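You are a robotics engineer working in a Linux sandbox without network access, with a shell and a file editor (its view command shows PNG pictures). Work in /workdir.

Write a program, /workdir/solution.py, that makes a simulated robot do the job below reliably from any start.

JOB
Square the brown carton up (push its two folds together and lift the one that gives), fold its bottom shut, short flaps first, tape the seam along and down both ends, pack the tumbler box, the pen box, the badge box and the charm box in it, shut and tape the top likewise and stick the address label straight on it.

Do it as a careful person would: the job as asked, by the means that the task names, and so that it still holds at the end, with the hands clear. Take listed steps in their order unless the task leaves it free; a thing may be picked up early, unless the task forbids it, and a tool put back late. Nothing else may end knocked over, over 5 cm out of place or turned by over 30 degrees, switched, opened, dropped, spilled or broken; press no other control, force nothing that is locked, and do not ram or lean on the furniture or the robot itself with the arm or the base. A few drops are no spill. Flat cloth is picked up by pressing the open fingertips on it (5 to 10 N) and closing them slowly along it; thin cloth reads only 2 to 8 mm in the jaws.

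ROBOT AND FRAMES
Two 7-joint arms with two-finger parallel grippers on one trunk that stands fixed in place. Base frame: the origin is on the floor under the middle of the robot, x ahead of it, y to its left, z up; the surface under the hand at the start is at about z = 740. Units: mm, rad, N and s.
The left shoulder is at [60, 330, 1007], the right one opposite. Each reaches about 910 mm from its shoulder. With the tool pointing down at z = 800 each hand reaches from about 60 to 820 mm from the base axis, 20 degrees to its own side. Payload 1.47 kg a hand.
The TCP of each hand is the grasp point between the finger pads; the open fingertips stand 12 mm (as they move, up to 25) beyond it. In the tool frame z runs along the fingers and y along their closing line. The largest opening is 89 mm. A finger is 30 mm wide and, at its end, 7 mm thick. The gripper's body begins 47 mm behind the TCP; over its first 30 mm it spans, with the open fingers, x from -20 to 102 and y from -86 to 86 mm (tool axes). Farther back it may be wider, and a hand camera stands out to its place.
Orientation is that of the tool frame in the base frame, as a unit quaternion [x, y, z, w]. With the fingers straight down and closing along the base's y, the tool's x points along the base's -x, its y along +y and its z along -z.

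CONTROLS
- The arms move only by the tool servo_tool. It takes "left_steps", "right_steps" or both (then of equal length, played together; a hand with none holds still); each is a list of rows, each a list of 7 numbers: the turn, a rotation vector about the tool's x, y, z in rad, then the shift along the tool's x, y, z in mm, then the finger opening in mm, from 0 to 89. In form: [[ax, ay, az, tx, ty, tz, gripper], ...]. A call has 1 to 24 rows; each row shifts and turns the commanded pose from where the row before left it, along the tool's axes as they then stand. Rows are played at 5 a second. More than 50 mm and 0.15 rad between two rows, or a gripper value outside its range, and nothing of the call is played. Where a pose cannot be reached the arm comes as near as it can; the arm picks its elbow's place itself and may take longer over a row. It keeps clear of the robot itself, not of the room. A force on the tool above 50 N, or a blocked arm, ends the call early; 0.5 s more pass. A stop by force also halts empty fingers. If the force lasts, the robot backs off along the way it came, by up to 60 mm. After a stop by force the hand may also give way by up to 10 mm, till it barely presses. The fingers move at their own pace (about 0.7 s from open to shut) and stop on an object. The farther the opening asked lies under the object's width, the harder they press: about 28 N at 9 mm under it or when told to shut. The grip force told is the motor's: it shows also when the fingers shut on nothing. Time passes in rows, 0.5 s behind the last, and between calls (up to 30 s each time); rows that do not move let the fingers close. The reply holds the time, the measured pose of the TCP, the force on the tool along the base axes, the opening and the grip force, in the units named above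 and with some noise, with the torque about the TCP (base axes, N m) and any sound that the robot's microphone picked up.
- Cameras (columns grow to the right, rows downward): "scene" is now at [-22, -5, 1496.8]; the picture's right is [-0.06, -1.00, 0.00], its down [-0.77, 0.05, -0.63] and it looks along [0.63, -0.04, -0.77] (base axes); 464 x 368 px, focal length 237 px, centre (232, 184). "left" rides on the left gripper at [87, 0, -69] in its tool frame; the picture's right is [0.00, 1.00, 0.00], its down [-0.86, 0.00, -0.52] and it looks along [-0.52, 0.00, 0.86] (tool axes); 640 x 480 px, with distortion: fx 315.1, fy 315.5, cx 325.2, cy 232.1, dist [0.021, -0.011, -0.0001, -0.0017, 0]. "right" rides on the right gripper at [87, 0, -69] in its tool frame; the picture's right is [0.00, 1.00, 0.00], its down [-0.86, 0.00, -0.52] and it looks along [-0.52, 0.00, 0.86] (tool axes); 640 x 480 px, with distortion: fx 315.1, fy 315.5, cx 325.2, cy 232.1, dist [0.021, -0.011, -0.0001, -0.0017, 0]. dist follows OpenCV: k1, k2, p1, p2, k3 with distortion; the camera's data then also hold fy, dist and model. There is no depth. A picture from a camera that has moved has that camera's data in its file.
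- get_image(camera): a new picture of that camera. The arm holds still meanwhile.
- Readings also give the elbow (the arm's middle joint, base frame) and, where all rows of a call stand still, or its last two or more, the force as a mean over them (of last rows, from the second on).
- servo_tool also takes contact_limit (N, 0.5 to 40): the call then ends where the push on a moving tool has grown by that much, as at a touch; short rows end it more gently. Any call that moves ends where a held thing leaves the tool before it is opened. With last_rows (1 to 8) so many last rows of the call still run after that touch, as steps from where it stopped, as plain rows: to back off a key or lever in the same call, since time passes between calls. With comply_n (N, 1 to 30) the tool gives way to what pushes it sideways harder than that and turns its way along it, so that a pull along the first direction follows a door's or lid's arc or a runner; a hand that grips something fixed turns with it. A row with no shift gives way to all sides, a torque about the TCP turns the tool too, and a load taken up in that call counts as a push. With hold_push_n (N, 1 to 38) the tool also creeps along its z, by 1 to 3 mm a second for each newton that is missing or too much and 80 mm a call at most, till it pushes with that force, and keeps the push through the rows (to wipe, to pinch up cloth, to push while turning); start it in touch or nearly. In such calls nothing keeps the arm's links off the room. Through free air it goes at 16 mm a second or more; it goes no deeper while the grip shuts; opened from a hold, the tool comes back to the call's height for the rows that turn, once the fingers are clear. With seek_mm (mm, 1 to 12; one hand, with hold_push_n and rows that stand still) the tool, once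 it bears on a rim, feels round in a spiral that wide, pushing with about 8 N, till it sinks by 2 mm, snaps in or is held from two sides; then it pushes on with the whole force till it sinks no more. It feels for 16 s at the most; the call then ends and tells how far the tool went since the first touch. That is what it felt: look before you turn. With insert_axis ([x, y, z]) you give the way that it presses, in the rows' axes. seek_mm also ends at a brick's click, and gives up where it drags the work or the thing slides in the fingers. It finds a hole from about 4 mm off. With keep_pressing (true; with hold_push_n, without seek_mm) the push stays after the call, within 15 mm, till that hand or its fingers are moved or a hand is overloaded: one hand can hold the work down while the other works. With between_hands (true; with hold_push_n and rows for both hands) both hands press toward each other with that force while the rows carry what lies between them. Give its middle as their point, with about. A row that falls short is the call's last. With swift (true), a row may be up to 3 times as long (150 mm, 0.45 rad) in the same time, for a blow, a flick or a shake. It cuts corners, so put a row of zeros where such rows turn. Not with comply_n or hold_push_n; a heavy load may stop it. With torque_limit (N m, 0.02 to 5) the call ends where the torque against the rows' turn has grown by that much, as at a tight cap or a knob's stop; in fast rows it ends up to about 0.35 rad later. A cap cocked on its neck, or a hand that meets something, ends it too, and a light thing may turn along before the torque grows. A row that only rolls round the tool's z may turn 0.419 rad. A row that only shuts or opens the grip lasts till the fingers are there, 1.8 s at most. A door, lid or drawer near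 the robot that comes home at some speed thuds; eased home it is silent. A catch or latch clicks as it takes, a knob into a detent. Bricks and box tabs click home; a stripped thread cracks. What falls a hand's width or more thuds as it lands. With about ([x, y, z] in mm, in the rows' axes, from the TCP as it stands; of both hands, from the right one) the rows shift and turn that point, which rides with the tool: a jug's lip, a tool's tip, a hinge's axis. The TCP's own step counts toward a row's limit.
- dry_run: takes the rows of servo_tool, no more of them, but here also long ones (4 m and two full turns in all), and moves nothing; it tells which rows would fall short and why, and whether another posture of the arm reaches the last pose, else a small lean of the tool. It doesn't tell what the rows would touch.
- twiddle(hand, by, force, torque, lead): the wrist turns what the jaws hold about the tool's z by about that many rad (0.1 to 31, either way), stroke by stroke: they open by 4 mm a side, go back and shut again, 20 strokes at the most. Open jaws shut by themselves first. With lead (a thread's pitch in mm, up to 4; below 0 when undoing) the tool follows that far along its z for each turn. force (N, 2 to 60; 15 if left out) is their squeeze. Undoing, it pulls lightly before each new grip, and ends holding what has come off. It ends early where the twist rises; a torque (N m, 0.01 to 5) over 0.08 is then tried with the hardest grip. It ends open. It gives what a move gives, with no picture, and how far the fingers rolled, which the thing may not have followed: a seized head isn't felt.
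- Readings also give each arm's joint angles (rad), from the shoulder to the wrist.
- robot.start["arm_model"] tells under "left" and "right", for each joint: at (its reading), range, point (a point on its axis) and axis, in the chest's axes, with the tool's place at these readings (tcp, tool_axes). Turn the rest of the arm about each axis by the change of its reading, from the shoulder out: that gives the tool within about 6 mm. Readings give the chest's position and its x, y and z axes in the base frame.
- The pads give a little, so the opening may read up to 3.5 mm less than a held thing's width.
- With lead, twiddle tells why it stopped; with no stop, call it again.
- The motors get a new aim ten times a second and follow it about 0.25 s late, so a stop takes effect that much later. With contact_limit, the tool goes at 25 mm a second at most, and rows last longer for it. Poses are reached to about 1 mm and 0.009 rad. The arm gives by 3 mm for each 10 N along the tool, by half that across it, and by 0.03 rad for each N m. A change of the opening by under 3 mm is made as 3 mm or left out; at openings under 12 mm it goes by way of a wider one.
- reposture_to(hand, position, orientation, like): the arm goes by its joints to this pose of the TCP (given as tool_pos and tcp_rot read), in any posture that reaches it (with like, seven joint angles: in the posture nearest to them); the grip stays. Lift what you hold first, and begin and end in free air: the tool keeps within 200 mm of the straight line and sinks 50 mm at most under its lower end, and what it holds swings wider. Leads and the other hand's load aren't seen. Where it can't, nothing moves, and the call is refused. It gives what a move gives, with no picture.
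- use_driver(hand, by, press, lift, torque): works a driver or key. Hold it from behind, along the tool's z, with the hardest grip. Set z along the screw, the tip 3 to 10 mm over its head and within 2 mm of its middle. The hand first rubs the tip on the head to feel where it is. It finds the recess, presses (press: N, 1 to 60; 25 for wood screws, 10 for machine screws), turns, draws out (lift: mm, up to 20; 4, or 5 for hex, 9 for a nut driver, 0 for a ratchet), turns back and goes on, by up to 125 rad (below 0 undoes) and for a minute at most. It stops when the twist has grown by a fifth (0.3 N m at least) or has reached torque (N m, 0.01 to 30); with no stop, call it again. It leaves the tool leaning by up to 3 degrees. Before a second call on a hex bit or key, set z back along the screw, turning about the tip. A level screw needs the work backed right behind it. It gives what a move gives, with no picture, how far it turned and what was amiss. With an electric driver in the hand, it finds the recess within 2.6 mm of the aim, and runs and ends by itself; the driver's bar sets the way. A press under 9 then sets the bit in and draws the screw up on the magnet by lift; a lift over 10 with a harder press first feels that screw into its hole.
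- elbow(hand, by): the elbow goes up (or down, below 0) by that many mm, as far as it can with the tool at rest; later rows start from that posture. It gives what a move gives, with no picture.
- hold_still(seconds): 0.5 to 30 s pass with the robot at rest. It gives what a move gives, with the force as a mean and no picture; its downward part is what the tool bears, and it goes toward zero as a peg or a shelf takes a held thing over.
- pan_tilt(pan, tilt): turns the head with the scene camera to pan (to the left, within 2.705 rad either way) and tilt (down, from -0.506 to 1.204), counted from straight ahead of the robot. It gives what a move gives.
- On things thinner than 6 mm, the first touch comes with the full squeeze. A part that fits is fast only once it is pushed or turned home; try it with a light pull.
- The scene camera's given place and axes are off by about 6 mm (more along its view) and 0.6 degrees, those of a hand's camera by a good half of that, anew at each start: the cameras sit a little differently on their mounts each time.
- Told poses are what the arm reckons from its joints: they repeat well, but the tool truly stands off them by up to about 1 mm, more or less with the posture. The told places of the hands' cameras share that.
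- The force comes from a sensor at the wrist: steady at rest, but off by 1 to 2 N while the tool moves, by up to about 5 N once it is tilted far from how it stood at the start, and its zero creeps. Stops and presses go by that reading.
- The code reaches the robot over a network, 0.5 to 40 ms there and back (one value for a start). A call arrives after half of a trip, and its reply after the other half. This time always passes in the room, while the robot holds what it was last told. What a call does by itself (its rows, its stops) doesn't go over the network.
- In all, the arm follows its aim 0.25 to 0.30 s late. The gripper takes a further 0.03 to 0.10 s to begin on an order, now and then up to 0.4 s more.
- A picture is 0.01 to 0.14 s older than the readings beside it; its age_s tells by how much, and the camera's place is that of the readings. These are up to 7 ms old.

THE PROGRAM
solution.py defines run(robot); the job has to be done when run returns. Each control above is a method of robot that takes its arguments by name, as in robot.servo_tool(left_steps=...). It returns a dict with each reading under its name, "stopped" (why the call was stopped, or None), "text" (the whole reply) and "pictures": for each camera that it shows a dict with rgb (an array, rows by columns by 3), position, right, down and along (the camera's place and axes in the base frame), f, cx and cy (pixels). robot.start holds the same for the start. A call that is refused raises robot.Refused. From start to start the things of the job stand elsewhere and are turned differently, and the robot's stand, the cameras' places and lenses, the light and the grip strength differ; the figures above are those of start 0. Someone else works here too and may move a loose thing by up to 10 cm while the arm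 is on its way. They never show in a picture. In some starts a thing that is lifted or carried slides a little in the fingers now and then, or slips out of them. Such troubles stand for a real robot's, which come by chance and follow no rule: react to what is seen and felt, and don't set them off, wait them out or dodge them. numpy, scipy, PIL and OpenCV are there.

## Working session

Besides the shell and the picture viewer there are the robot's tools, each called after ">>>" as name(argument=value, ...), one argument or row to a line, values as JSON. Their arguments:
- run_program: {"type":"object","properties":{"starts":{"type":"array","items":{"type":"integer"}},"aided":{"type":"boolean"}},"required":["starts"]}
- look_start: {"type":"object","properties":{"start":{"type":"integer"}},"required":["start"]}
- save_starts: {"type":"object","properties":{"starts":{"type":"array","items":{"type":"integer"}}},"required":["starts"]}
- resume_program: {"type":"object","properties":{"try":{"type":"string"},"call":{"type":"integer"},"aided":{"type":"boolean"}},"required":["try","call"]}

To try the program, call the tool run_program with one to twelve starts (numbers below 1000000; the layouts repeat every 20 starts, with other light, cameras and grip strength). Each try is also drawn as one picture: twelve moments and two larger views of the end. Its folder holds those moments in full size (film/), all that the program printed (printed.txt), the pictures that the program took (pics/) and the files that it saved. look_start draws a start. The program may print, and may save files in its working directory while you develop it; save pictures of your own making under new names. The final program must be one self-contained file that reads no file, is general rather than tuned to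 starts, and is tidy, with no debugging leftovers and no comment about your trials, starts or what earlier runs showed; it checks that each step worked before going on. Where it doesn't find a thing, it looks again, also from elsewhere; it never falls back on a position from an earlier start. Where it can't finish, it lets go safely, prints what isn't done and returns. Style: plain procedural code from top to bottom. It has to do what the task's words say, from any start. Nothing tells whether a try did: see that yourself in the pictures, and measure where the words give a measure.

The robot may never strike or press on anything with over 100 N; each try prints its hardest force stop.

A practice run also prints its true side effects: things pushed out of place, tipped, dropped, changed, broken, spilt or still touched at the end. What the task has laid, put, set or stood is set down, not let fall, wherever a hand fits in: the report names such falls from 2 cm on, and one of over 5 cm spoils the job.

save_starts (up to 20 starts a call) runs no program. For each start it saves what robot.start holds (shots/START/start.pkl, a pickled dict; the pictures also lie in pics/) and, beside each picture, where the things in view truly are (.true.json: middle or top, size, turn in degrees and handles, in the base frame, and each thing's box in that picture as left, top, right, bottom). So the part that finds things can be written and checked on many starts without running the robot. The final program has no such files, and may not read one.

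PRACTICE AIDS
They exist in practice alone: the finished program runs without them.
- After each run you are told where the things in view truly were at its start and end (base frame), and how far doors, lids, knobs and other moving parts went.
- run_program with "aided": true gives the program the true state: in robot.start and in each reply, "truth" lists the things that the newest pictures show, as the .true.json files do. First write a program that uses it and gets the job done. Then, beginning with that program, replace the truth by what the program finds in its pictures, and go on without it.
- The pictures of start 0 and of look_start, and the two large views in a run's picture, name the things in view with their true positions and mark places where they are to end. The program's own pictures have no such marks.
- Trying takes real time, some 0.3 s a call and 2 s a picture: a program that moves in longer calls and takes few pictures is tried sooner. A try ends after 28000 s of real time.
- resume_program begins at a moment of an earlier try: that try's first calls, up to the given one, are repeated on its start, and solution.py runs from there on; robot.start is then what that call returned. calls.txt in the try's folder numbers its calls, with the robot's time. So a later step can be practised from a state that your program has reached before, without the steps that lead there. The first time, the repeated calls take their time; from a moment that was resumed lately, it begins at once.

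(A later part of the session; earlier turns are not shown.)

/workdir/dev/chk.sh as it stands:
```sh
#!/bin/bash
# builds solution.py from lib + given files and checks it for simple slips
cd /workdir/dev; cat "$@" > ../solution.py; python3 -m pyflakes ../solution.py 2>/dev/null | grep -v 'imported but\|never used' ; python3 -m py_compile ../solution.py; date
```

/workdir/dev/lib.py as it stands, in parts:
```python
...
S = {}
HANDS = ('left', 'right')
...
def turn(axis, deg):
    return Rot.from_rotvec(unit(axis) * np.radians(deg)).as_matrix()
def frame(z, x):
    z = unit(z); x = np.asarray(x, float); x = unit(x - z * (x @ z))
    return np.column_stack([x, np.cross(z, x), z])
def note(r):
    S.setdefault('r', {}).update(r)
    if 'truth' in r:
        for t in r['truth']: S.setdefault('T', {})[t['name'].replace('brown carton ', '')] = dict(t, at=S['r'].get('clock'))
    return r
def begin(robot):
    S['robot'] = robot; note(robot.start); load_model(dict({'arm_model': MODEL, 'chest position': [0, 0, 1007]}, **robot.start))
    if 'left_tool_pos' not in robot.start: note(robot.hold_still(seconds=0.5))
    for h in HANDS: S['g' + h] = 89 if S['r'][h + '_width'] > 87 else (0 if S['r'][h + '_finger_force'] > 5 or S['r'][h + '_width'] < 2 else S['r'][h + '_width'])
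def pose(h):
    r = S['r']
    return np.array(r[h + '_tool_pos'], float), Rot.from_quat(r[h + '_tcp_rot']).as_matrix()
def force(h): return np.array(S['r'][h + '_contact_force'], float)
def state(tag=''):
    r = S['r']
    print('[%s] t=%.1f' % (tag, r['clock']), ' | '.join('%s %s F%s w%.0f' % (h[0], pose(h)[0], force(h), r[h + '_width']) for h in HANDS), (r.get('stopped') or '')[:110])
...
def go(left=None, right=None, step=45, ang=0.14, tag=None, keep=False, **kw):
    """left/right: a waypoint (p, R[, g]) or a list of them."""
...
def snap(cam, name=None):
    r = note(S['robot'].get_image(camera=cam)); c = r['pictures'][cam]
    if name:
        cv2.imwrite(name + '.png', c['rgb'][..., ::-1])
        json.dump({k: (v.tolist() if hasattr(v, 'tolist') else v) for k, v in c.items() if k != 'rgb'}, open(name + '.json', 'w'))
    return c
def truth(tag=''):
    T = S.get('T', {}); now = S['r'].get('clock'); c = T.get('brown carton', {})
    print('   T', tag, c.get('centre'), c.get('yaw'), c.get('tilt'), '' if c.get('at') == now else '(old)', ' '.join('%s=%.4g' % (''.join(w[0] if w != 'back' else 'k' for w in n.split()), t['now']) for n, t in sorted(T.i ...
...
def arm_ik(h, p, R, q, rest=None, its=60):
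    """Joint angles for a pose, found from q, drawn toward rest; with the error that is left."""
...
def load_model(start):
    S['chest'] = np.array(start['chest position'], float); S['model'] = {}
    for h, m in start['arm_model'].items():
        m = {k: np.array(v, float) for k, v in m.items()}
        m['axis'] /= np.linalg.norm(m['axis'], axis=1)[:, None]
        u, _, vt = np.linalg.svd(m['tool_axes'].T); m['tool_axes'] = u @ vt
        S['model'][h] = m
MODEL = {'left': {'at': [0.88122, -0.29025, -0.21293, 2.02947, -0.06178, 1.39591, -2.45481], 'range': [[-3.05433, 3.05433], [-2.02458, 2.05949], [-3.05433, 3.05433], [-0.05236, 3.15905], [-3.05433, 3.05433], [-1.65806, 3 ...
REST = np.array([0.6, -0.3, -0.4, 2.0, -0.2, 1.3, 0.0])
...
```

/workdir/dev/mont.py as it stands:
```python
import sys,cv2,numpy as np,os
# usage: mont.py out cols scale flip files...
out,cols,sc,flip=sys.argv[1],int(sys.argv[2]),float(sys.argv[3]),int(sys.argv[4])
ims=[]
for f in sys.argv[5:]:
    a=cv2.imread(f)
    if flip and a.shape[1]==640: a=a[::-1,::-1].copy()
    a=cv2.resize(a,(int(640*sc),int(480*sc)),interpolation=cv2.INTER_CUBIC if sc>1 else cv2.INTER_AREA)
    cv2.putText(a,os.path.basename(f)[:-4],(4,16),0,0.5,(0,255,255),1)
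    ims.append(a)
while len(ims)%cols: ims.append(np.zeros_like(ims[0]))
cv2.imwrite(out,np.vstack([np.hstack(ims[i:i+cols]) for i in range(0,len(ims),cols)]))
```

View /workdir/tmp/a.png

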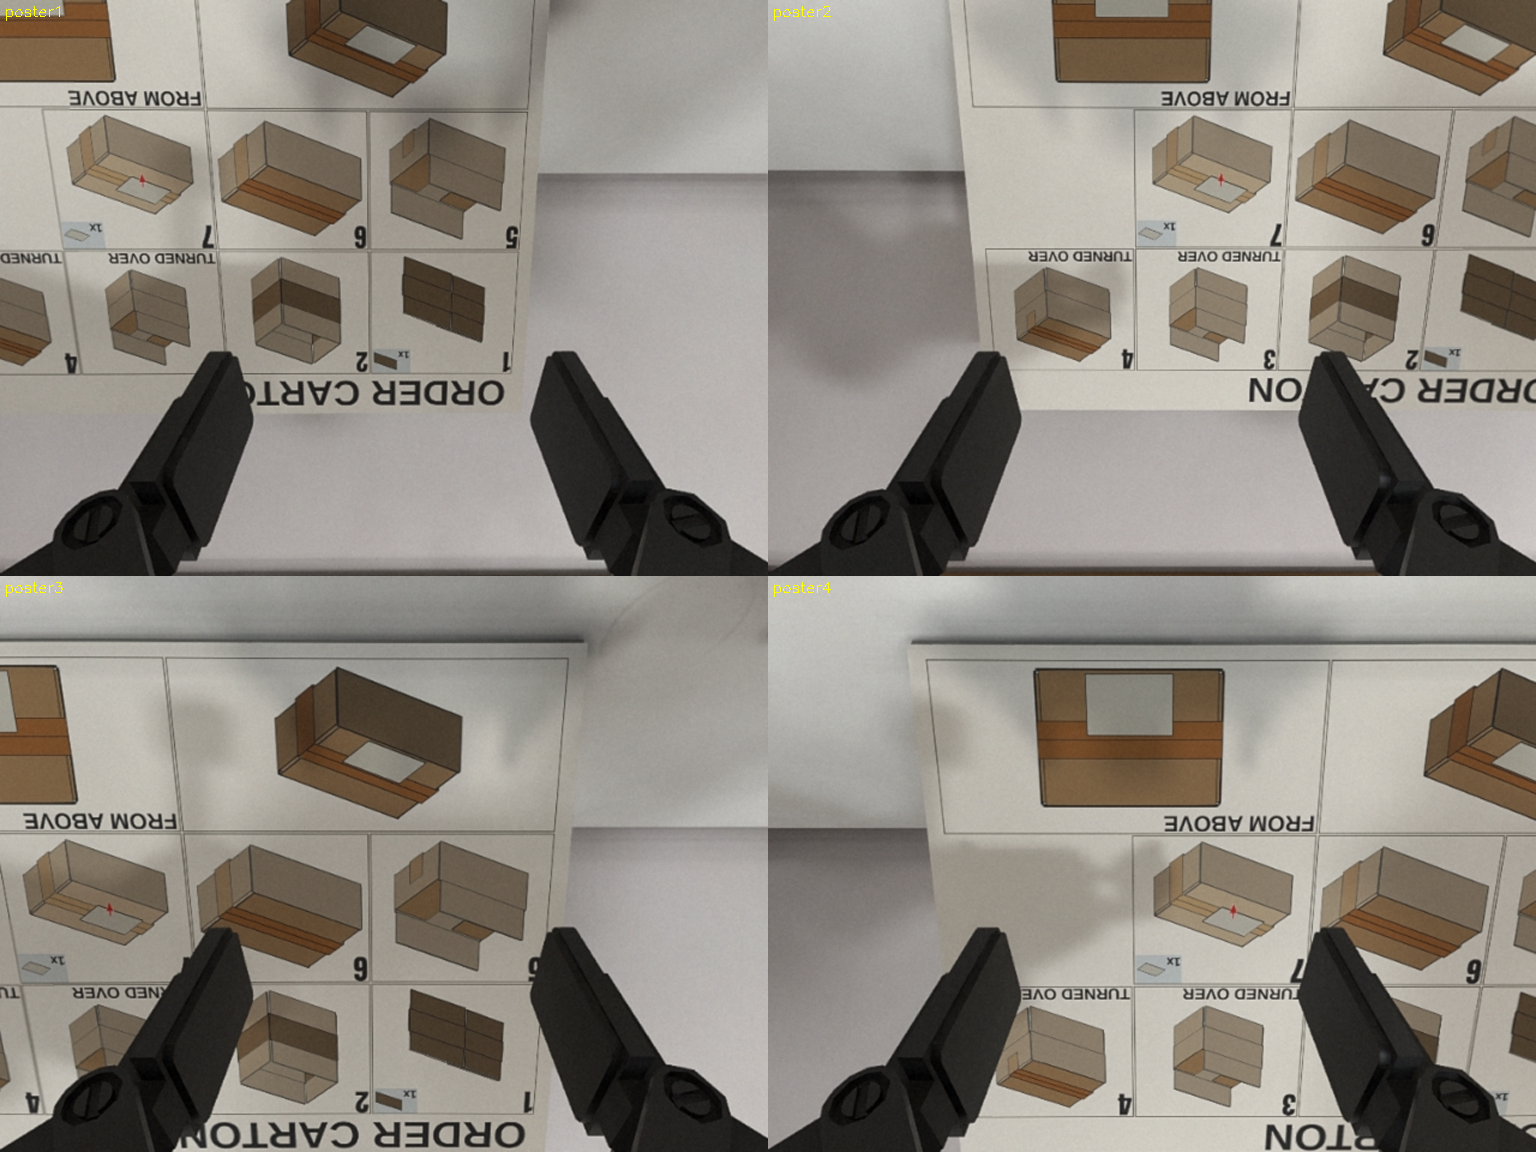

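```bash
cd /workdir/dev; cat k2.py; cat > k3.py <<'EOF'
exec(open('lib.py').read())
load_model({'arm_model': MODEL, 'chest position': [0,0,1007]})
def follow(h, path):
    """best min-margin over seeds for following the path continuously"""
    lim = S['model'][h]['range']; out=[]
    for q5 in (-0.2,-1.5,1.5):
        for q7 in (-2,0,2):
            q0=REST.copy(); q0[4]=q5; q0[6]=q7
            q,err=arm_ik(h,*path[0],q0,q0)
            if err>2: continue
            qs=[q]; worst=0
            for p,R in path[1:]:
                rest=q.copy(); rest[:4]=REST[:4]
                q,err=arm_ik(h,p,R,q,rest,its=20); qs.append(q); worst=max(worst,err)
            qs=np.array(qs); m=np.minimum(qs-lim[:,0],lim[:,1]-qs).min()
            out.append((m-worst,worst,qs))
    out.sort(key=lambda a:-a[0]); return out
def squeeze_pose(c,e,side,roll,pitch,half=118):
    # side +1 left (at +e). roll: angle of tool x from up toward forward
    f=np.cross(e,Z); up=np.cos(np.radians(roll))*Z+np.sin(np.radians(roll))*f
    a=np.radians(pitch); z=-side*e*np.cos(a)-up*np.sin(a)
    R=frame(z,up); return c+side*e*half-21*z,R
if __name__=='__main__':
  np.set_printoptions(precision=2)
  for c in ([440,-330,850],[380,-150,850],[600,-420,850],[520,-250,900]):
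    for pitch in (0,30):
      for r0,r1 in ((-45,45),(0,90),(180,0)):
        s=''
        for h,side in (('left',1),('right',-1)):
            path=[squeeze_pose(np.array(c,float),Y,side,r,pitch if r0!=180 else pitch*np.cos(np.radians(r))) for r in np.linspace(r0,r1,10)]
            o=follow(h,path); s+=' %s m=%.2f %s->%s'%(h[0],o[0][0],o[0][2][0],o[0][2][-1][4:]) if o else ' none'
        print(c,pitch,r0,r1,s)
EOF
time python3 k3.py
```

```text
exec(open('/workdir/dev/lib.py').read())
np.set_printoptions(precision=2)
load_model({'arm_model':MODEL,'chest position':[0,0,1007]})
def gun_pose(roller, t, alpha, delta=0, sign=1):
    a = np.radians(alpha); t = unit(t); d=np.radians(delta)
    u = -np.cos(a) * t - np.sin(a) * Z; v = -np.sin(a) * t + np.cos(a) * Z; w = np.cross(u, v)
    return np.asarray(roller, float) - 187 * u + 33.5 * v - 2.5 * w, frame(-w*np.cos(d)+u*np.sin(d), u * sign)
def path(c,t,top,delta,sign):
    c=np.array([c[0],c[1],top]); P=[]
    for s,dz,a in [(-135,-45,82),(-135,0,80),(-120,12,78),(-40,12,70),(40,12,60),(120,12,45),(135,0,40),(135,-50,40),(135,-50,55)]:
        P.append(gun_pose(c+s*t+dz*Z,t,a,delta,sign))
    return P
def follow(h,P):
    lim=S['model'][h]['range']; best=None
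    for q5 in (-1.5,0,1.5):
      for q7 in (-1.5,1.5):
        q0=REST.copy(); q0[4]=q5; q0[6]=q7
        q,e=arm_ik(h,*P[0],q0,q0,its=40); Q=[]; E=0
        if e>1: continue
        for p,R in P:
            q,e=arm_ik(h,p,R,q); Q.append(q); E=max(E,e)
        Q=np.array(Q); m=np.minimum(Q-lim[:,0],lim[:,1]-Q).min(0)
        m[3]=min(m[3],(Q[:,3]-0.45).min())
        sc=m.min()-E
        if best is None or sc>best[0]: best=(sc,m.argmin()+1,Q)
    return best or (-9,0,None)
if __name__=='__main__':
  for az,delta in [(90,0),(90,30),(70,0),(180,0),(205,0),(225,0),(225,30),(245,30),(270,60),(200,30)]:
    t=turn(Z,az)@X; out=[]
    for c in [(430,-150),(430,-300),(500,-150),(500,-300),(580,-150),(580,-300)]:
        r=[follow('right',path(c,t,top,delta,1)) for top in (929,848)]
        r=min(r,key=lambda a:a[0]); out.append('%5.2f(j%d)'%(max(r[0],-9),r[1]))
    print(az,delta,' '.join(out),flush=True)
[440, -330, 850] 0 -45 45  l m=0.12 [ 2.89 -1.8  -1.95  1.56 -2.24 -0.4  -0.39]->[-2.29 -0.4   1.22] r m=0.30 [ 1.32 -1.72 -1.81  1.73 -0.2   1.62 -2.57]->[-0.02  1.6  -1.16]
[440, -330, 850] 0 0 90  l m=0.24 [ 0.16  1.29  0.55  1.64 -1.34 -1.    0.09]->[-0.95 -1.41  1.92] r m=0.35 [-0.85  0.88  0.01  1.65  0.83  2.01 -2.7 ]->[ 1.09  2.31 -1.32]
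[440, -330, 850] 0 180 0  l m=0.09 [ 0.85  0.71 -0.21  2.01  2.26  1.39  0.42]->[ 2.25  1.39 -2.73] r m=0.29 [ 1.32 -1.73 -1.8   1.73 -0.21  1.63  1.37]->[-0.16  1.62 -1.82]
[440, -330, 850] 30 -45 45  l m=0.08 [ 0.85  0.75 -0.08  2.13 -0.47 -0.99 -0.68]->[-1.61 -1.35  1.94] r m=0.45 [ 1.   -1.34 -1.8   2.27 -0.2   1.02 -2.6 ]->[-0.33  1.86 -1.05]
[440, -330, 850] 30 0 90  l m=0.50 [ 1.07  0.52 -0.31  1.95  1.88  0.79 -2.29]->[ 1.69  1.65 -0.88] r m=0.31 [-0.49  0.49 -0.29  1.92  0.77  1.67 -2.7 ]->[ 0.82  2.53 -1.3 ]
[440, -330, 850] 30 180 0  l m=0.28 [0.67 0.5  0.15 1.93 1.78 0.61 0.8 ]->[ 1.85  0.73 -2.31] r m=0.35 [ 1.27 -1.34 -1.74  1.97 -0.35  1.39  1.4 ]->[-0.38  1.41 -1.72]
[380, -150, 850] 0 -45 45  l m=0.15 [ 1.96 -1.81 -2.04  2.6  -0.28  0.09 -2.6 ]->[ 1.29  0.44 -2.18] r m=0.30 [ 1.18 -1.51 -1.99  2.42 -0.11  1.11 -2.71]->[ 0.29  1.14 -1.5 ]
[380, -150, 850] 0 0 90  l m=0.01 [ 1.86 -2.01 -2.14  2.52 -0.99  0.23 -1.28]->[ 1.28  0.43 -1.39] r m=0.34 [ 1.11 -1.68 -1.97  2.41 -0.3   1.14 -1.77]->[ 0.29  1.14 -0.71]
[380, -150, 850] 0 180 0  l m=0.20 [ 1.96 -1.82 -2.05  2.6  -0.33  0.09  1.36]->[ 0.56  0.12 -2.46] r m=0.49 [ 1.17 -1.53 -1.98  2.42 -0.13  1.11  1.23]->[ 0.12  1.11 -2.13]
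[380, -150, 850] 30 -45 45  l m=0.32 [ 2.46 -1.16 -1.98  2.83 -0.21 -0.87 -2.05]->[ 0.5   0.59 -1.24] r m=0.28 [ 0.75 -1.6  -1.94  2.83 -0.8   0.76 -2.15]->[ 0.02  1.3  -1.22]
[380, -150, 850] 30 0 90  l m=0.54 [ 2.2  -1.11 -1.9   2.62 -0.78 -0.05 -0.8 ]->[ 0.24  0.88 -0.51] r m=0.56 [ 1.11 -1.41 -1.69  2.59 -0.52  1.   -1.47]->[-0.05  1.59 -0.42]
[380, -150, 850] 30 180 0  l m=0.21 [ 0.72  0.09 -0.2   2.52  1.74  0.88  0.62]->[ 1.74  0.88 -2.52] r m=0.39 [ 1.15 -1.07 -1.67  2.61 -0.12  0.89  1.35]->[ 0.12  0.89 -1.99]
[600, -420, 850] 0 -45 45  l m=0.04 [ 0.08  1.92  1.67  1.11 -0.19  0.38 -2.53]->[ 2.17  1.18 -1.53] none
[600, -420, 850] 0 0 90  l m=0.72 [ 0.79  1.23 -0.27  1.05  2.22  1.2  -2.3 ]->[ 2.17  1.18 -0.75] none
[600, -420, 850] 0 180 0  l m=0.72 [ 0.73  1.22 -0.16  1.05  2.13  1.15  0.81]->[ 2.22  1.2  -2.3 ] none
[600, -420, 850] 30 -45 45  l m=-32.85 [ 1.32  1.13 -0.81  1.32  2.45  0.74 -2.82]->[ 1.35  1.32 -0.81] r m=-78.97 [ 1.55 -1.62 -1.68  1.46 -0.38  1.28 -2.44]->[-0.35  2.23 -1.18]
[600, -420, 850] 30 0 90  l m=-74.33 [ 0.29  1.25  0.87  1.09  0.28  0.41 -1.4 ]->[ 1.68  1.53 -0.33] r m=-132.88 [ 2.   -1.66 -1.41  0.8  -0.71  1.9  -1.71]->[-0.11  2.5  -0.36]
[600, -420, 850] 30 180 0  l m=-3.13 [ 0.85  1.1  -0.27  1.    1.56  0.85  1.35]->[ 1.57  0.85 -1.8 ] r m=-74.70 [ 2.06 -1.79 -1.07  0.77 -1.02  2.02  1.51]->[-0.79  1.93 -1.69]
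[520, -250, 900] 0 -45 45  l m=-0.01 [ 2.47 -2.02 -1.67  1.99 -0.82  0.27 -1.98]->[ 0.94  0.32 -1.69] r m=0.34 [ 1.52 -1.68 -1.73  1.78 -0.12  1.39 -2.49]->[ 0.13  1.39 -1.11]
[520, -250, 900] 0 0 90  l m=0.27 [ 0.72  0.66 -0.34  1.96  2.06  1.49 -2.56]->[ 2.02  1.45 -1.01] r m=0.50 [-0.67  0.77  0.05  1.69  1.03  1.93 -2.55]->[ 1.3   2.24 -1.1 ]
[520, -250, 900] 0 180 0  l m=0.25 [ 0.65  0.64 -0.25  1.95  2.03  1.45  0.57]->[ 2.04  1.47 -2.57] r m=0.39 [-0.28  0.83 -0.45  1.66  1.25  2.17  0.49]->[ 1.29  2.22 -2.66]
[520, -250, 900] 30 -45 45  l m=0.31 [ 2.5  -1.7  -1.68  2.03 -2.3   0.38 -0.25]->[-0.31  0.79 -0.54] r m=0.55 [ 1.24 -1.29 -1.7   2.3  -0.1   0.78 -2.47]->[-0.26  1.77 -0.9 ]
[520, -250, 900] 30 0 90  l m=0.62 [ 0.45  0.43  0.13  1.91  1.48  0.78 -2.16]->[ 1.61  1.81 -0.74] r m=0.48 [-0.32  0.44 -0.25  1.86  0.91  1.63 -2.48]->[ 1.13  2.53 -0.95]
[520, -250, 900] 30 180 0  l m=0.53 [0.43 0.43 0.15 1.91 1.47 0.77 0.99]->[ 1.58  0.91 -2.16] r m=0.36 [ 1.52 -1.66 -1.49  1.9  -0.61  1.39  1.8 ]->[-0.3   1.26 -1.58]
real	0m13.048s
user	0m12.772s
sys	0m0.115s
```

```bash
cd /workdir/dev; cat >> lib.py <<'EOF'
def follow(h, path, seeds=None):
    """The joint angles at the first pose from which the whole path keeps farthest off the limits."""
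    lim = S['model'][h]['range']; best = (-1e9, None)
    for q5 in (-1.5, -0.2, 1.5):
        for q7 in (-2, 0, 2):
            q0 = REST.copy(); q0[4] = q5; q0[6] = q7
            q, err = arm_ik(h, *path[0][:2], q0, q0, its=40)
            if err > 2: continue
            qs = [q]; worst = 0
            for w in path[1:]:
                q, err = arm_ik(h, w[0], w[1], q); qs.append(q); worst = max(worst, err)
            qs = np.array(qs); score = min(0.5, np.minimum(qs - lim[:, 0], lim[:, 1] - qs).min()) - worst - 0.03 * np.abs(qs[0] - REST)[:4].sum()
            if score > best[0]: best = (score, qs[0])
    return best
def reach_for(h, path, tag=None):
    score, q = follow(h, path); p, R = path[0][:2]
    r = note(S['robot'].reposture_to(hand=h, position=[float(v) for v in p], orientation=[float(v) for v in Rot.from_matrix(R).as_quat()], like=[float(v) for v in q]))
    S['cmd' + h] = pose(h)
    print('   reach', h, 'score %.2f' % score, np.round(q, 2).tolist(), S['r'][h + '_joint angles'], 't', r['clock'])
    if tag is not None or r['stopped']: state(tag or '')
def jt(): print('   J', S['r']['left_joint angles'], S['r']['right_joint angles'])
def hold(s): return note(S['robot'].hold_still(seconds=s))
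EOF
cat > e10.py <<'EOF'
def squeeze_pose(c, e, side, roll, pitch, half, g=45):
    f = np.cross(e, Z); up = np.cos(np.radians(roll)) * Z + np.sin(np.radians(roll)) * f
    a = np.radians(pitch); z = -side * e * np.cos(a) - up * np.sin(a)
    R = frame(z, up)
    return c + side * e * half - 22.5 * z - 12 * R[:, 0] * np.sign(pitch), R, g
def run(robot):
    begin(robot); state('begin')
    def right(th, pre, down=0, yB=-449):
        t = np.radians(th)
        g = np.radians(np.clip((th - 20) * 0.6, 0, 38)); R = frame([0, -np.sin(g), -np.cos(g)], X)
        inner = np.array([0, np.cos(g), -np.sin(g)])
        corner = np.array([440, yB - 170 * np.cos(t) - 3.5 * np.sin(t) + pre, 743.5 + 170 * np.sin(t) + 1.5 - down])
        return (corner - 12 * inner - 15.5 * R[:, 2], R, 0)
    S['cmdright'] = right(129, 2, 3)[:2]
    hold(10)
    for th in (115, 100, 90, 80):
        go(right=right(th, -2, -2), step=12, keep=True); truth('%d F=%s' % (th, force('right')))
    p, R = pose('right'); go(right=(p + [0, -60, 30], R)); snap('scene'); truth('rest')
    c = np.array(S['T']['brown carton']['centre'], float); print(c)
    c = np.array([c[0], c[1], 850.])
    P = lambda c, roll, half: dict(left=squeeze_pose(c, Y, 1, roll, 25, half), right=squeeze_pose(c, Y, -1, roll, 25, half))
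    for h in HANDS:
        reach_for(h, [P(c + 30 * Z, -30, 190)[h]] + [P(c, r, 118)[h] for r in (-30, 0, 30, 60)])
    go(**P(c, -30, 135), tag='near'); jt(); snap('scene', 's0')
    for half in (124, 121, 118, 115):
        go(**P(c, -30, half), keep=True, step=4, tag='half %d' % half); truth()
    snap('left', 'l0')
    go(**P(c + 60 * Z, -30, 115), keep=True, step=12, tag='lifted'); truth()
    W = [P(c + 60 * Z, r, 115) for r in (-15, 0, 15, 30, 45, 60)]
    go(left=[w['left'] for w in W], right=[w['right'] for w in W], keep=True, ang=0.1, tag='turned'); jt(); snap('scene', 's1'); truth()
    print({k: v.get('centre') for k, v in S['T'].items()})
    c2 = np.array([c[0], c[1], 876.])
    for dz in (6, 2, 0, -2):
        go(**P(c2 + dz * Z, 60, 115), keep=True, step=8, tag='down %d' % dz); truth()
    go(**P(c2 - 2 * Z, 60, 124), keep=True, step=3, tag='let go')
    go(**P(c2 + 10 * Z, 60, 170), keep=True, step=20, tag='away'); snap('scene', 's2'); snap('left', 'l2'); snap('right', 'r2'); truth()
    print({k: v.get('centre') for k, v in S['T'].items()})
EOF
./chk.sh lib.py e10.py
```

```text
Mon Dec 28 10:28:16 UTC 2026
```

>>> resume_program(
  try="012_start0",
  call=46,
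  aided=true,
)

```text
start 0: the program ran to its end; ended at 118 s after 28 calls; force stops 0; side effects: none; picture: runs/014_start0/film.png
truly, at the start (base frame, mm): brown carton middle [440.0, -160.0, 742.0], turned -90.0 degrees; tumbler box middle [538.0, 242.0, 768.0], turned -148.0 degrees; brown carton inside top [395.0, -160.0, 828.0], turned -90.0 degrees; pen box middle [388.0, 87.0, 752.0], turned -77.0 degrees; badge box middle [618.0, -77.0, 755.0], turned 21.0 degrees; charm box middle [511.0, 8.0, 752.0], turned 122.0 degrees; address label middle [650.0, 75.0, 830.0], turned -90.0 degrees; brown carton back bottom flap middle [346.0, -330.0, 752.0], turned to 0.0 degrees (shut 90.0, open 0.0); brown carton back wall middle [440.0, -330.0, 752.0], turned to 178.0 degrees (shut 90.0, open 0.0); brown carton front bottom flap middle [346.0, -160.0, 742.0], turned to 0.0 degrees (shut 90.0, open 0.0); brown carton left bottom flap middle [350.0, -125.0, 749.0], turned to 0.0 degrees (shut 90.0, open 0.0); brown carton left wall middle [440.0, -125.0, 749.0], turned to 2.0 degrees (shut 90.0, open 0.0); brown carton back top flap middle [534.0, -330.0, 752.0], turned to 0.0 degrees (shut 90.0, open 0.0); brown carton front top flap middle [534.0, -160.0, 742.0], turned to 0.0 degrees (shut 90.0, open 0.0); brown carton left top flap middle [530.0, -125.0, 749.0], turned to 0.0 degrees (shut 90.0, open 0.0); label block middle [650.0, 75.0, 785.0], turned -90.0 degrees
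truly, at the end (base frame, mm): brown carton middle [334.0, -333.0, 876.0], turned -91.0 degrees; tumbler box middle [538.0, 242.0, 768.0], turned -148.0 degrees; brown carton inside top [421.0, -334.0, 921.0], turned -91.0 degrees; pen box middle [388.0, 87.0, 752.0], turned -77.0 degrees; charm box middle [511.0, 8.0, 752.0], turned 122.0 degrees; brown carton left wall middle [423.0, -213.0, 876.0], turned to 89.9 degrees (shut 90.0, open 0.0); brown carton right wall middle [419.0, -456.0, 876.0], turned to 89.9 degrees (shut 90.0, open 0.0); brown carton left bottom flap middle [423.0, -213.0, 966.0], turned to -0.0 degrees (shut 90.0, open 0.0); brown carton right bottom flap middle [419.0, -456.0, 966.0], turned to 0.0 degrees (shut 90.0, open 0.0); brown carton right top flap middle [419.0, -456.0, 787.0], turned to -0.0 degrees (shut 90.0, open 0.0); brown carton left top flap middle [423.0, -213.0, 787.0], turned to -0.0 degrees (shut 90.0, open 0.0); blue tape gun middle [474.0, -591.0, 769.0], turned 10.0 degrees; brown carton back wall middle [507.0, -336.0, 876.0], turned to 90.1 degrees (shut 90.0, open 0.0); brown carton back bottom flap middle [507.0, -336.0, 970.0], turned to 0.0 degrees (shut 90.0, open 0.0); brown carton back top flap middle [507.0, -336.0, 783.0], turned to 0.1 degrees (shut 90.0, open 0.0); brown carton front bottom flap middle [334.0, -333.0, 970.0], turned to 0.0 degrees (shut 90.0, open 0.0)
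truly, parts that move: brown carton back bottom flap turns from 90 (shut) to 0 (open) degrees: 0 at the start, 0 to 0 on the way, 0 at the end; brown carton back wall turns from 90 (shut) to 0 (open) degrees: 178 at the start, 47.9 to 178 on the way, 90.1 at the end; brown carton front bottom flap turns from 90 (shut) to 0 (open) degrees: 0 at the start, 0 to 0.1 on the way, 0 at the end; brown carton left bottom flap turns from 90 (shut) to 0 (open) degrees: 0 at the start, 0 to 0 on the way, -0 at the end; brown carton left wall turns from 90 (shut) to 0 (open) degrees: 2 at the start, 2 to 132.1 on the way, 89.9 at the end; brown carton back top flap turns from 90 (shut) to 0 (open) degrees: 0 at the start, 0 to 0.1 on the way, 0.1 at the end; brown carton front top flap turns from 90 (shut) to 0 (open) degrees: 0 at the start, 0 to 1.3 on the way, 1.3 at the end; brown carton left top flap turns from 90 (shut) to 0 (open) degrees: 0 at the start, 0 to 0 on the way, -0 at the end
t bottom flap': [426.0, -212.0, 996.0], 'left top flap': [427.0, -214.0, 816.0], 'blue tape gun': [474.0, -591.0, 769.0], 'label block': [650.0, 75.0, 785.0], 'address label': [650.0, 75.0, 830.0], 'inside': None}
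[down 6] t=112.1 l [ 443.4 -185.1  878.5] F[ 0.3 17.7 -1.3] w47 | r [ 439.9 -485.2  881. ] F[ -0.4 -18.5  -0.1] w47 
   T  [336.0, -337.0, 879.0] -91.0 90  kbf=0 ktf=0 kw=87.7 ftf=1.3 lbf=-0 ltf=-0 lw=92.4 rbf=0 rtf=-0 rw=92.3
[down 2] t=112.9 l [ 444.5 -185.3  876.8] F[ 0.8 18.3  0.3] w47 | r [ 439.2 -485.5  876.9] F[ -0.7 -19.4   0. ] w47 
   T  [337.0, -335.0, 877.0] -92.0 90  kbf=0 ktf=0 kw=88.2 lbf=-0 ltf=-0 lw=91.8 rbf=0 rtf=-0 rw=91.8
[down 0] t=113.6 l [ 444.6 -185.3  876.8] F[ 0.6 18.7 -0.1] w47 | r [ 439.7 -485.5  876.5] F[  0.1 -20.2   2.5] w47 
   T  [337.0, -335.0, 876.0] -92.0 90  kbf=0 ktf=0 kw=88.4 lbf=-0 ltf=-0 lw=91.7 rbf=0 rtf=-0 rw=91.6
[down -2] t=114.4 l [ 444.8 -185.4  876.5] F[ 0.1 18.4 -0.6] w47 | r [ 440.  -485.4  875.8] F[  0.8 -20.5   5.1] w47 
   T  [337.0, -335.0, 876.0] -92.0 90  kbf=0 ktf=0 kw=88.4 lbf=-0 ltf=-0 lw=91.6 rbf=0 rtf=-0 rw=91.6
   short left [1.8 1.1 4. ] 0.4 [0.428, 1.293, 0.194, 0.96, -1.829, -1.244, 2.021] 83]
stopped in row 3 (right hand): the held thing left the tool; the commanded pose is now the measured one
[let go] t=116.3 l [ 440.6 -183.4  877.3] F[ 0.   0.8 -0.6] w45 | r [ 439.6 -485.6  874.6] F[ 0.4 -1.6  0.6] w45 stopped in row 3 (right hand): the held thing left the tool; the commanded pose is now the measured one
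[away] t=117.5 l [ 439.6 -138.9  884.2] F[ 0.  -1.  -0.2] w45 | r [ 439.3 -529.4  884.4] F[-0.2  0.  -0.3] w45 
   T  [334.0, -333.0, 876.0] -91.0 90  kbf=0 ktf=0.1 kw=90.1 fbf=0 lbf=-0 ltf=-0 lw=89.9 rbf=0 rtf=-0 rw=89.9
{'brown carton': [334.0, -333.0, 876.0], 'tumbler box': [538.0, 242.0, 768.0], 'pen box': [388.0, 87.0, 752.0], 'badge box': [618.0, -77.0, 755.0], 'charm box': [511.0, 8.0, 752.0], 'right wall': [419.0, -456.0, 876.0], 'back wall': [507.0, -336.0, 876.0], 'right bottom flap': [419.0, -456.0, 966.0], 'right top flap': [419.0, -456.0, 787.0], 'back bottom flap': [507.0, -336.0, 970.0], 'back top flap': [507.0, -336.0, 783.0], 'front top flap': [335.0, -333.0, 783.0], 'front bottom flap': [334.0, -333.0, 970.0], 'left wall': [423.0, -213.0, 876.0], 'left bottom flap': [423.0, -213.0, 966.0], 'left top flap': [423.0, -213.0, 787.0], 'blue tape gun': [474.0, -591.0, 769.0], 'label block': [650.0, 75.0, 785.0], 'address label': [650.0, 75.0, 830.0], 'inside': None}
```

```bash
cd /workdir; cut -c1-260 runs/014_start0/printed.txt | head -40; cd runs/014_start0; python3 ../../dev/mont.py ../../tmp/a.png 3 0.8 0 s0.png s1.png s2.png l0.png l2.png r2.png
```

```text
[begin] t=77.0 l [440.7  16.7 964.9] F[-0.1 -0.2  0. ] w0 | r [ 439.5 -341.6  893.2] F[-0.7 -0.4  1.3] w0 
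   T 115 F=[-0.2 -0.5  0.3] [440.0, -334.0, 742.0] -90.0 0  kbf=0 ktf=0 kw=64.5 fbf=0 ftf=0.3 lbf=-0 ltf=-0 lw=115.5 rbf=0 rtf=-0 rw=115.5
   T 100 F=[-0.1 -0.3  0.4] [440.0, -334.0, 742.0] -90.0 0  kbf=0 ktf=0 kw=79.5 fbf=0 ftf=0.3 lbf=-0 lw=100.5 rbf=0 rtf=-0 rw=100.5
   T 90 F=[-0.3 -0.2  0.6] [440.0, -334.0, 742.0] -90.0 0  kbf=0 ktf=0 kw=89.4 fbf=0 ftf=0.3 ltf=-0 lw=90.6 rbf=0 rtf=-0 rw=90.6
   T 80 F=[-0.3 -0.2  0.4] [440.0, -334.0, 742.0] -90.0 0  kbf=0 ktf=0 kw=94.1 fbf=0 ftf=0.3 lw=85.9 rbf=0 rtf=-0 rw=85.9
   T rest [440.0, -334.0, 742.0] -90.0 0  kbf=0 ktf=0 kw=94.5 lbf=-0 ltf=-0 lw=85.5 rbf=0 rtf=-0 rw=85.5
[ 440. -334.  742.]
   reach left score 0.11 [0.41, 0.66, 0.11, 2.21, -0.94, -0.97, -0.37] [0.396, 0.661, 0.138, 2.21, -0.935, -0.958, -0.387] t 96.7
   reach right score 0.25 [1.18, -1.4, -1.76, 1.82, -0.23, 1.44, -2.32] [1.182, -1.421, -1.744, 1.813, -0.253, 1.445, -2.304] t 100.5
[near] t=101.5 l [ 440.3 -173.8  848.8] F[ 0.3 -0.7 -0.3] w45 | r [ 441.1 -494.4  849.1] F[-0.3 -0.2  0.1] w45 
   J [0.478, 0.805, 0.18, 2.063, -0.824, -0.909, -0.445] [1.138, -1.45, -1.784, 2.012, -0.305, 1.276, -2.295]
[half 124] t=102.7 l [ 440.5 -183.   848.2] F[-0.5  2.   0.5] w45 | r [ 441.2 -485.2  849.4] F[-0.2 -3.2 -0.3] w45 
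   T  [440.0, -333.0, 742.0] -90.0 0  kbf=0 ktf=0 kw=90.8 lbf=-0 ltf=-0 lw=89.2 rbf=0 rtf=-0 rw=89.2
[half 121] t=103.5 l [ 441.2 -183.5  848. ] F[-0.9  6.6  1.5] w45 | r [ 441.7 -485.4  849.4] F[-0.1 -7.4 -0.5] w46 
   T  [441.0, -333.0, 742.0] -90.0 0  kbf=0 ktf=0 kw=90.8 lbf=-0 ltf=-0 lw=89.2 rbf=0 rtf=-0 rw=89.2
[half 118] t=104.2 l [ 442.  -184.7  847.9] F[-1.6 11.   2.4] w46 | r [ 441.4 -485.7  849.3] F[  0.1 -11.4  -0.8] w46 
   T  [441.0, -334.0, 742.0] -90.0 0  kbf=0 ktf=0 kw=90.8 lbf=-0 ltf=-0 lw=89.2 rbf=0 rtf=-0 rw=89.2
[half 115] t=105.0 l [ 444.  -185.1  847.8] F[-1.1 15.4  2.1] w46 | r [ 441.7 -485.9  849.4] F[  0.2 -15.2  -0.1] w46 
   T  [443.0, -335.0, 742.0] -91.0 0  kbf=0 ktf=0 kw=90.5 lbf=-0 ltf=-0 lw=89.5 rbf=0 rtf=-0 rw=89.5
[lifted] t=106.6 l [ 444.9 -184.3  904.5] F[ 0.2 14.8 -1. ] w46 | r [ 441.4 -484.9  909.7] F[ -0.6 -15.5  -0.4] w46 
   T  [443.0, -336.0, 800.0] -91.0 1  kbf=0 ktf=0 kw=90.2 lbf=-0 ltf=-0 lw=89.8 rbf=0 rtf=-0 rw=89.8
[turned] t=110.7 l [ 443.8 -184.7  906.1] F[ 0.7 18.5 -0.9] w47 | r [ 439.7 -484.8  908.7] F[ -0.4 -18.8  -0.6] w47 
   J [0.428, 1.23, 0.195, 0.976, -1.841, -1.243, 2.08] [1.731, -1.159, -2.08, 1.442, 0.068, 1.965, -1.042]
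   T  [336.0, -336.0, 907.0] -92.0 90  kbf=0 ktf=0 kw=87.7 lbf=-0 ltf=-0 lw=92.3 rbf=0 rtf=-0 rw=92.3
{'brown carton': [336.0, -336.0, 907.0], 'tumbler box': [538.0, 242.0, 768.0], 'pen box': [388.0, 87.0, 752.0], 'badge box': [618.0, -77.0, 755.0], 'charm box': [511.0, 8.0, 752.0], 'right wall': [420.0, -457.0, 909.0], 'back wall': [510.0, -334.0, 908.0], 'ri
[down 6] t=112.1 l [ 443.4 -185.1  878.5] F[ 0.3 17.7 -1.3] w47 | r [ 439.9 -485.2  881. ] F[ -0.4 -18.5  -0.1] w47 
   T  [336.0, -337.0, 879.0] -91.0 90  kbf=0 ktf=0 kw=87.7 ftf=1.3 lbf=-0 ltf=-0 lw=92.4 rbf=0 rtf=-0 rw=92.3
[down 2] t=112.9 l [ 444.5 -185.3  876.8] F[ 0.8 18.3  0.3] w47 | r [ 439.2 -485.5  876.9] F[ -0.7 -19.4   0. ] w47 
   T  [337.0, -335.0, 877.0] -92.0 90  kbf=0 ktf=0 kw=88.2 lbf=-0 ltf=-0 lw=91.8 rbf=0 rtf=-0 rw=91.8
[down 0] t=113.6 l [ 444.6 -185.3  876.8] F[ 0.6 18.7 -0.1] w47 | r [ 439.7 -485.5  876.5] F[  0.1 -20.2   2.5] w47 
   T  [337.0, -335.0, 876.0] -92.0 90  kbf=0 ktf=0 kw=88.4 lbf=-0 ltf=-0 lw=91.7 rbf=0 rtf=-0 rw=91.6
[down -2] t=114.4 l [ 444.8 -185.4  876.5] F[ 0.1 18.4 -0.6] w47 | r [ 440.  -485.4  875.8] F[  0.8 -20.5   5.1] w47 
   T  [337.0, -335.0, 876.0] -92.0 90  kbf=0 ktf=0 kw=88.4 lbf=-0 ltf=-0 lw=91.6 rbf=0 rtf=-0 rw=91.6
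   short left [1.8 1.1 4. ] 0.4 [0.428, 1.293, 0.194, 0.96, -1.829, -1.244, 2.021] 83]
stopped in row 3 (right hand): the held thing left the tool; the commanded pose is now the measured one
[let go] t=116.3 l [ 440.6 -183.4  877.3] F[ 0.   0.8 -0.6] w45 | r [ 439.6 -485.6  874.6] F[ 0.4 -1.6  0.6] w45 stopped in row 3 (right hand): the held thing left the tool; the commanded pose is now the measured one
[away] t=117.5 l [ 439.6 -138.9  884.2] F[ 0.  -1.  -0.2] w45 | r [ 439.3 -529.4  884.4] F[-0.2  0.  -0.3] w45 
   T  [334.0, -333.0, 876.0] -91.0 90  kbf=0 ktf=0.1 kw=90.1 fbf=0 lbf=-0 ltf=-0 lw=89.9 rbf=0 rtf=-0 rw=89.9
{'brown carton': [334.0, -333.0, 876.0], 'tumbler box': [538.0, 242.0, 768.0], 'pen box': [388.0, 87.0, 752.0], 'badge box': [618.0, -77.0, 755.0], 'charm box': [511.0, 8.0, 752.0], 'right wall': [419.0, -456.0, 876.0], 'back wall': [507.0, -336.0, 876.0], 'ri
```

View /workdir/tmp/a.png

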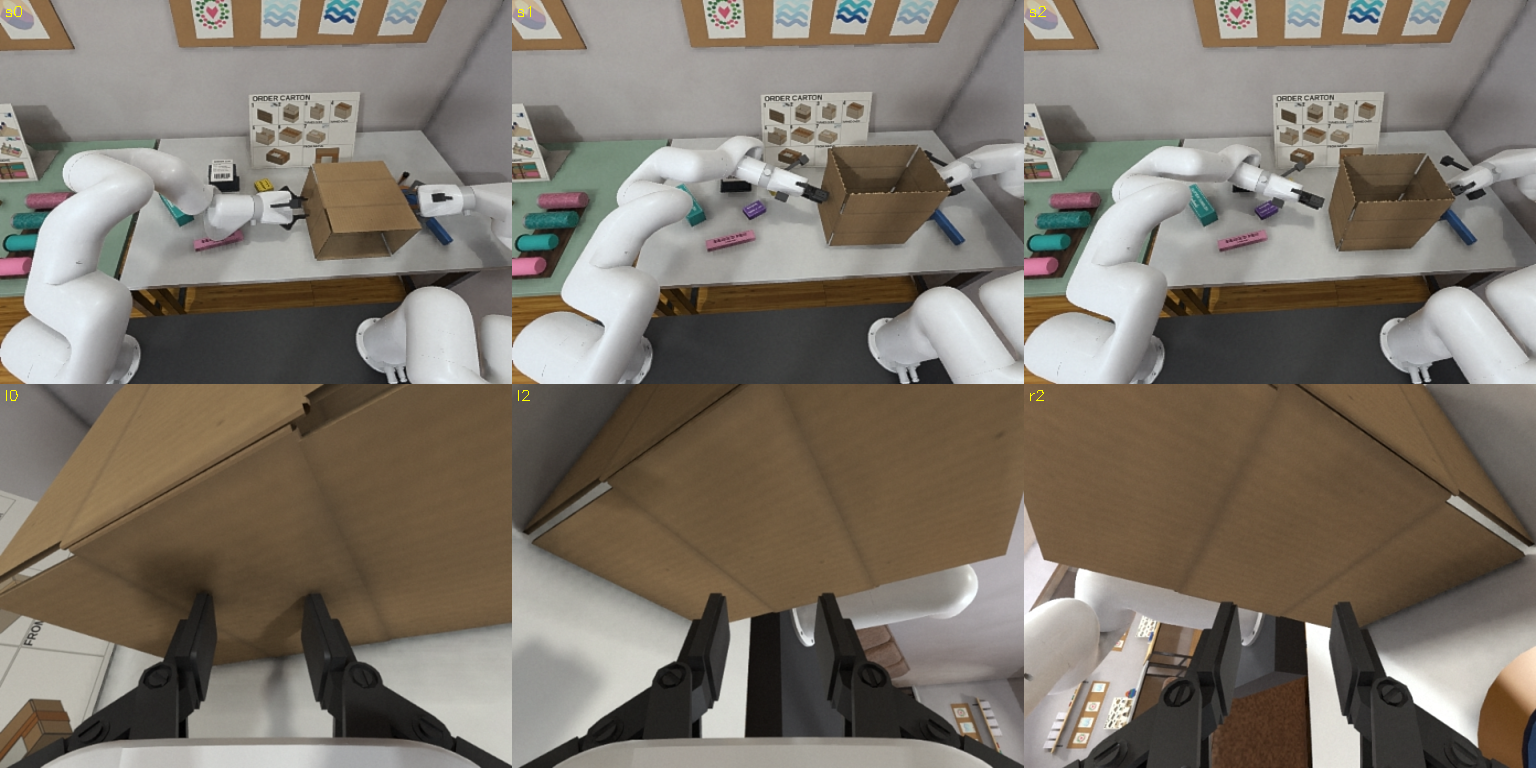

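```bash
cd /workdir/dev; tail -3 ../runs/014_start0/calls.txt; cat >> lib.py <<'EOF'
def rad(a): return np.radians(a)
def tip_pose(point, m, R, g=0):
    """The closed fingertips touch a face at point; m is the face's outward normal."""
    return np.asarray(point, float) + m * (15 * abs(m @ R[:, 0]) + 7 * abs(m @ R[:, 1])) - 25 * R[:, 2], R, g
def flap_pose(H, n, th, r, R, gap=0):
    d = np.cos(rad(th)) * Z - np.sin(rad(th)) * n; m = np.cos(rad(th)) * n + np.sin(rad(th)) * Z
    return tip_pose(H + r * d + (1.75 + gap) * m, m, R)
def pitched(n, p, x=None):
    z = -n * np.cos(rad(p)) - Z * np.sin(rad(p))
    return frame(z, Z * np.cos(rad(p)) - n * np.sin(rad(p)) if x is None else x)
EOF
cat > e11.py <<'EOF'
def run(robot):
    begin(robot); state('begin')
    c = np.array([421, -334.5, 876]); e = turn(Z, -1) @ Y; f = np.cross(e, Z)
    def short(side, th, gap=0, r=55):
        n = side * e; return flap_pose(c + 121.7 * n + 47 * Z + side * 15 * f, n, th, r, pitched(n, np.interp(th, [0, 90, 135], [30, 55, 68])), gap)
    def both(ths, gap=0, **kw):
        return go(left=[short(1, t, gap) for t in ths], right=[short(-1, t, gap) for t in ths], keep=True, **kw)
    both([0], 50); jt()
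    both([0], 5)
    for t in (10, 30, 50, 70, 90):
        both([t - 10, t], step=12, tag='fold %d' % t); truth()
    jt(); snap('scene', 's0')
    both([80, 70, 60, 50, 40, 30], 3, step=12, tag='back'); truth()
    hold(3); truth('after 3 s')
    both([40, 50, 60, 70, 80, 90, 100, 112], step=12, tag='112'); truth()
    both([100, 90, 80, 70, 60, 50, 40], 3, step=12, tag='back'); truth()
    both([50, 60, 70, 80, 90, 100, 112], step=12, tag='112'); truth()
    for k in range(3): hold(3); state('hold')
    both([100, 90, 80, 70, 60, 50, 40], 3, step=12, tag='back'); truth()
    hold(3); truth('after 3 s')
    # the near long flap against the short ones, with the right hand
    go(left=short(1, 20, 80), right=short(-1, 20, 80))
    def long(side, th, gap=0, r=55, s=0):
        n = side * f; return flap_pose(c + 86.7 * n + 50.7 * Z + s * e, n, th, r, pitched(n, np.interp(th, [0, 90], [45, 70]), -e), gap)
    p, R, g = long(-1, 0, 30)
    go(right=[(p + 130 * Z - 100 * e, None), (p + 100 * Z, R), (p, R)], tag='long'); jt()
    for t in (0, 5, 10, 15, 20, 25, 30):
        go(right=long(-1, t), keep=True, step=12, tag='long %d' % t); truth()
        if np.linalg.norm(force('right')) > 6: break
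    snap('scene', 's1'); snap('left', 'l1')
    go(right=long(-1, 0, 20), keep=True, step=12, tag='off'); truth()
EOF
./chk.sh lib.py e11.py
```

```text
72 117.5 s get_image
73 117.5 s get_image
74 117.6 s get_image
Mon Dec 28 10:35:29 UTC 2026
```

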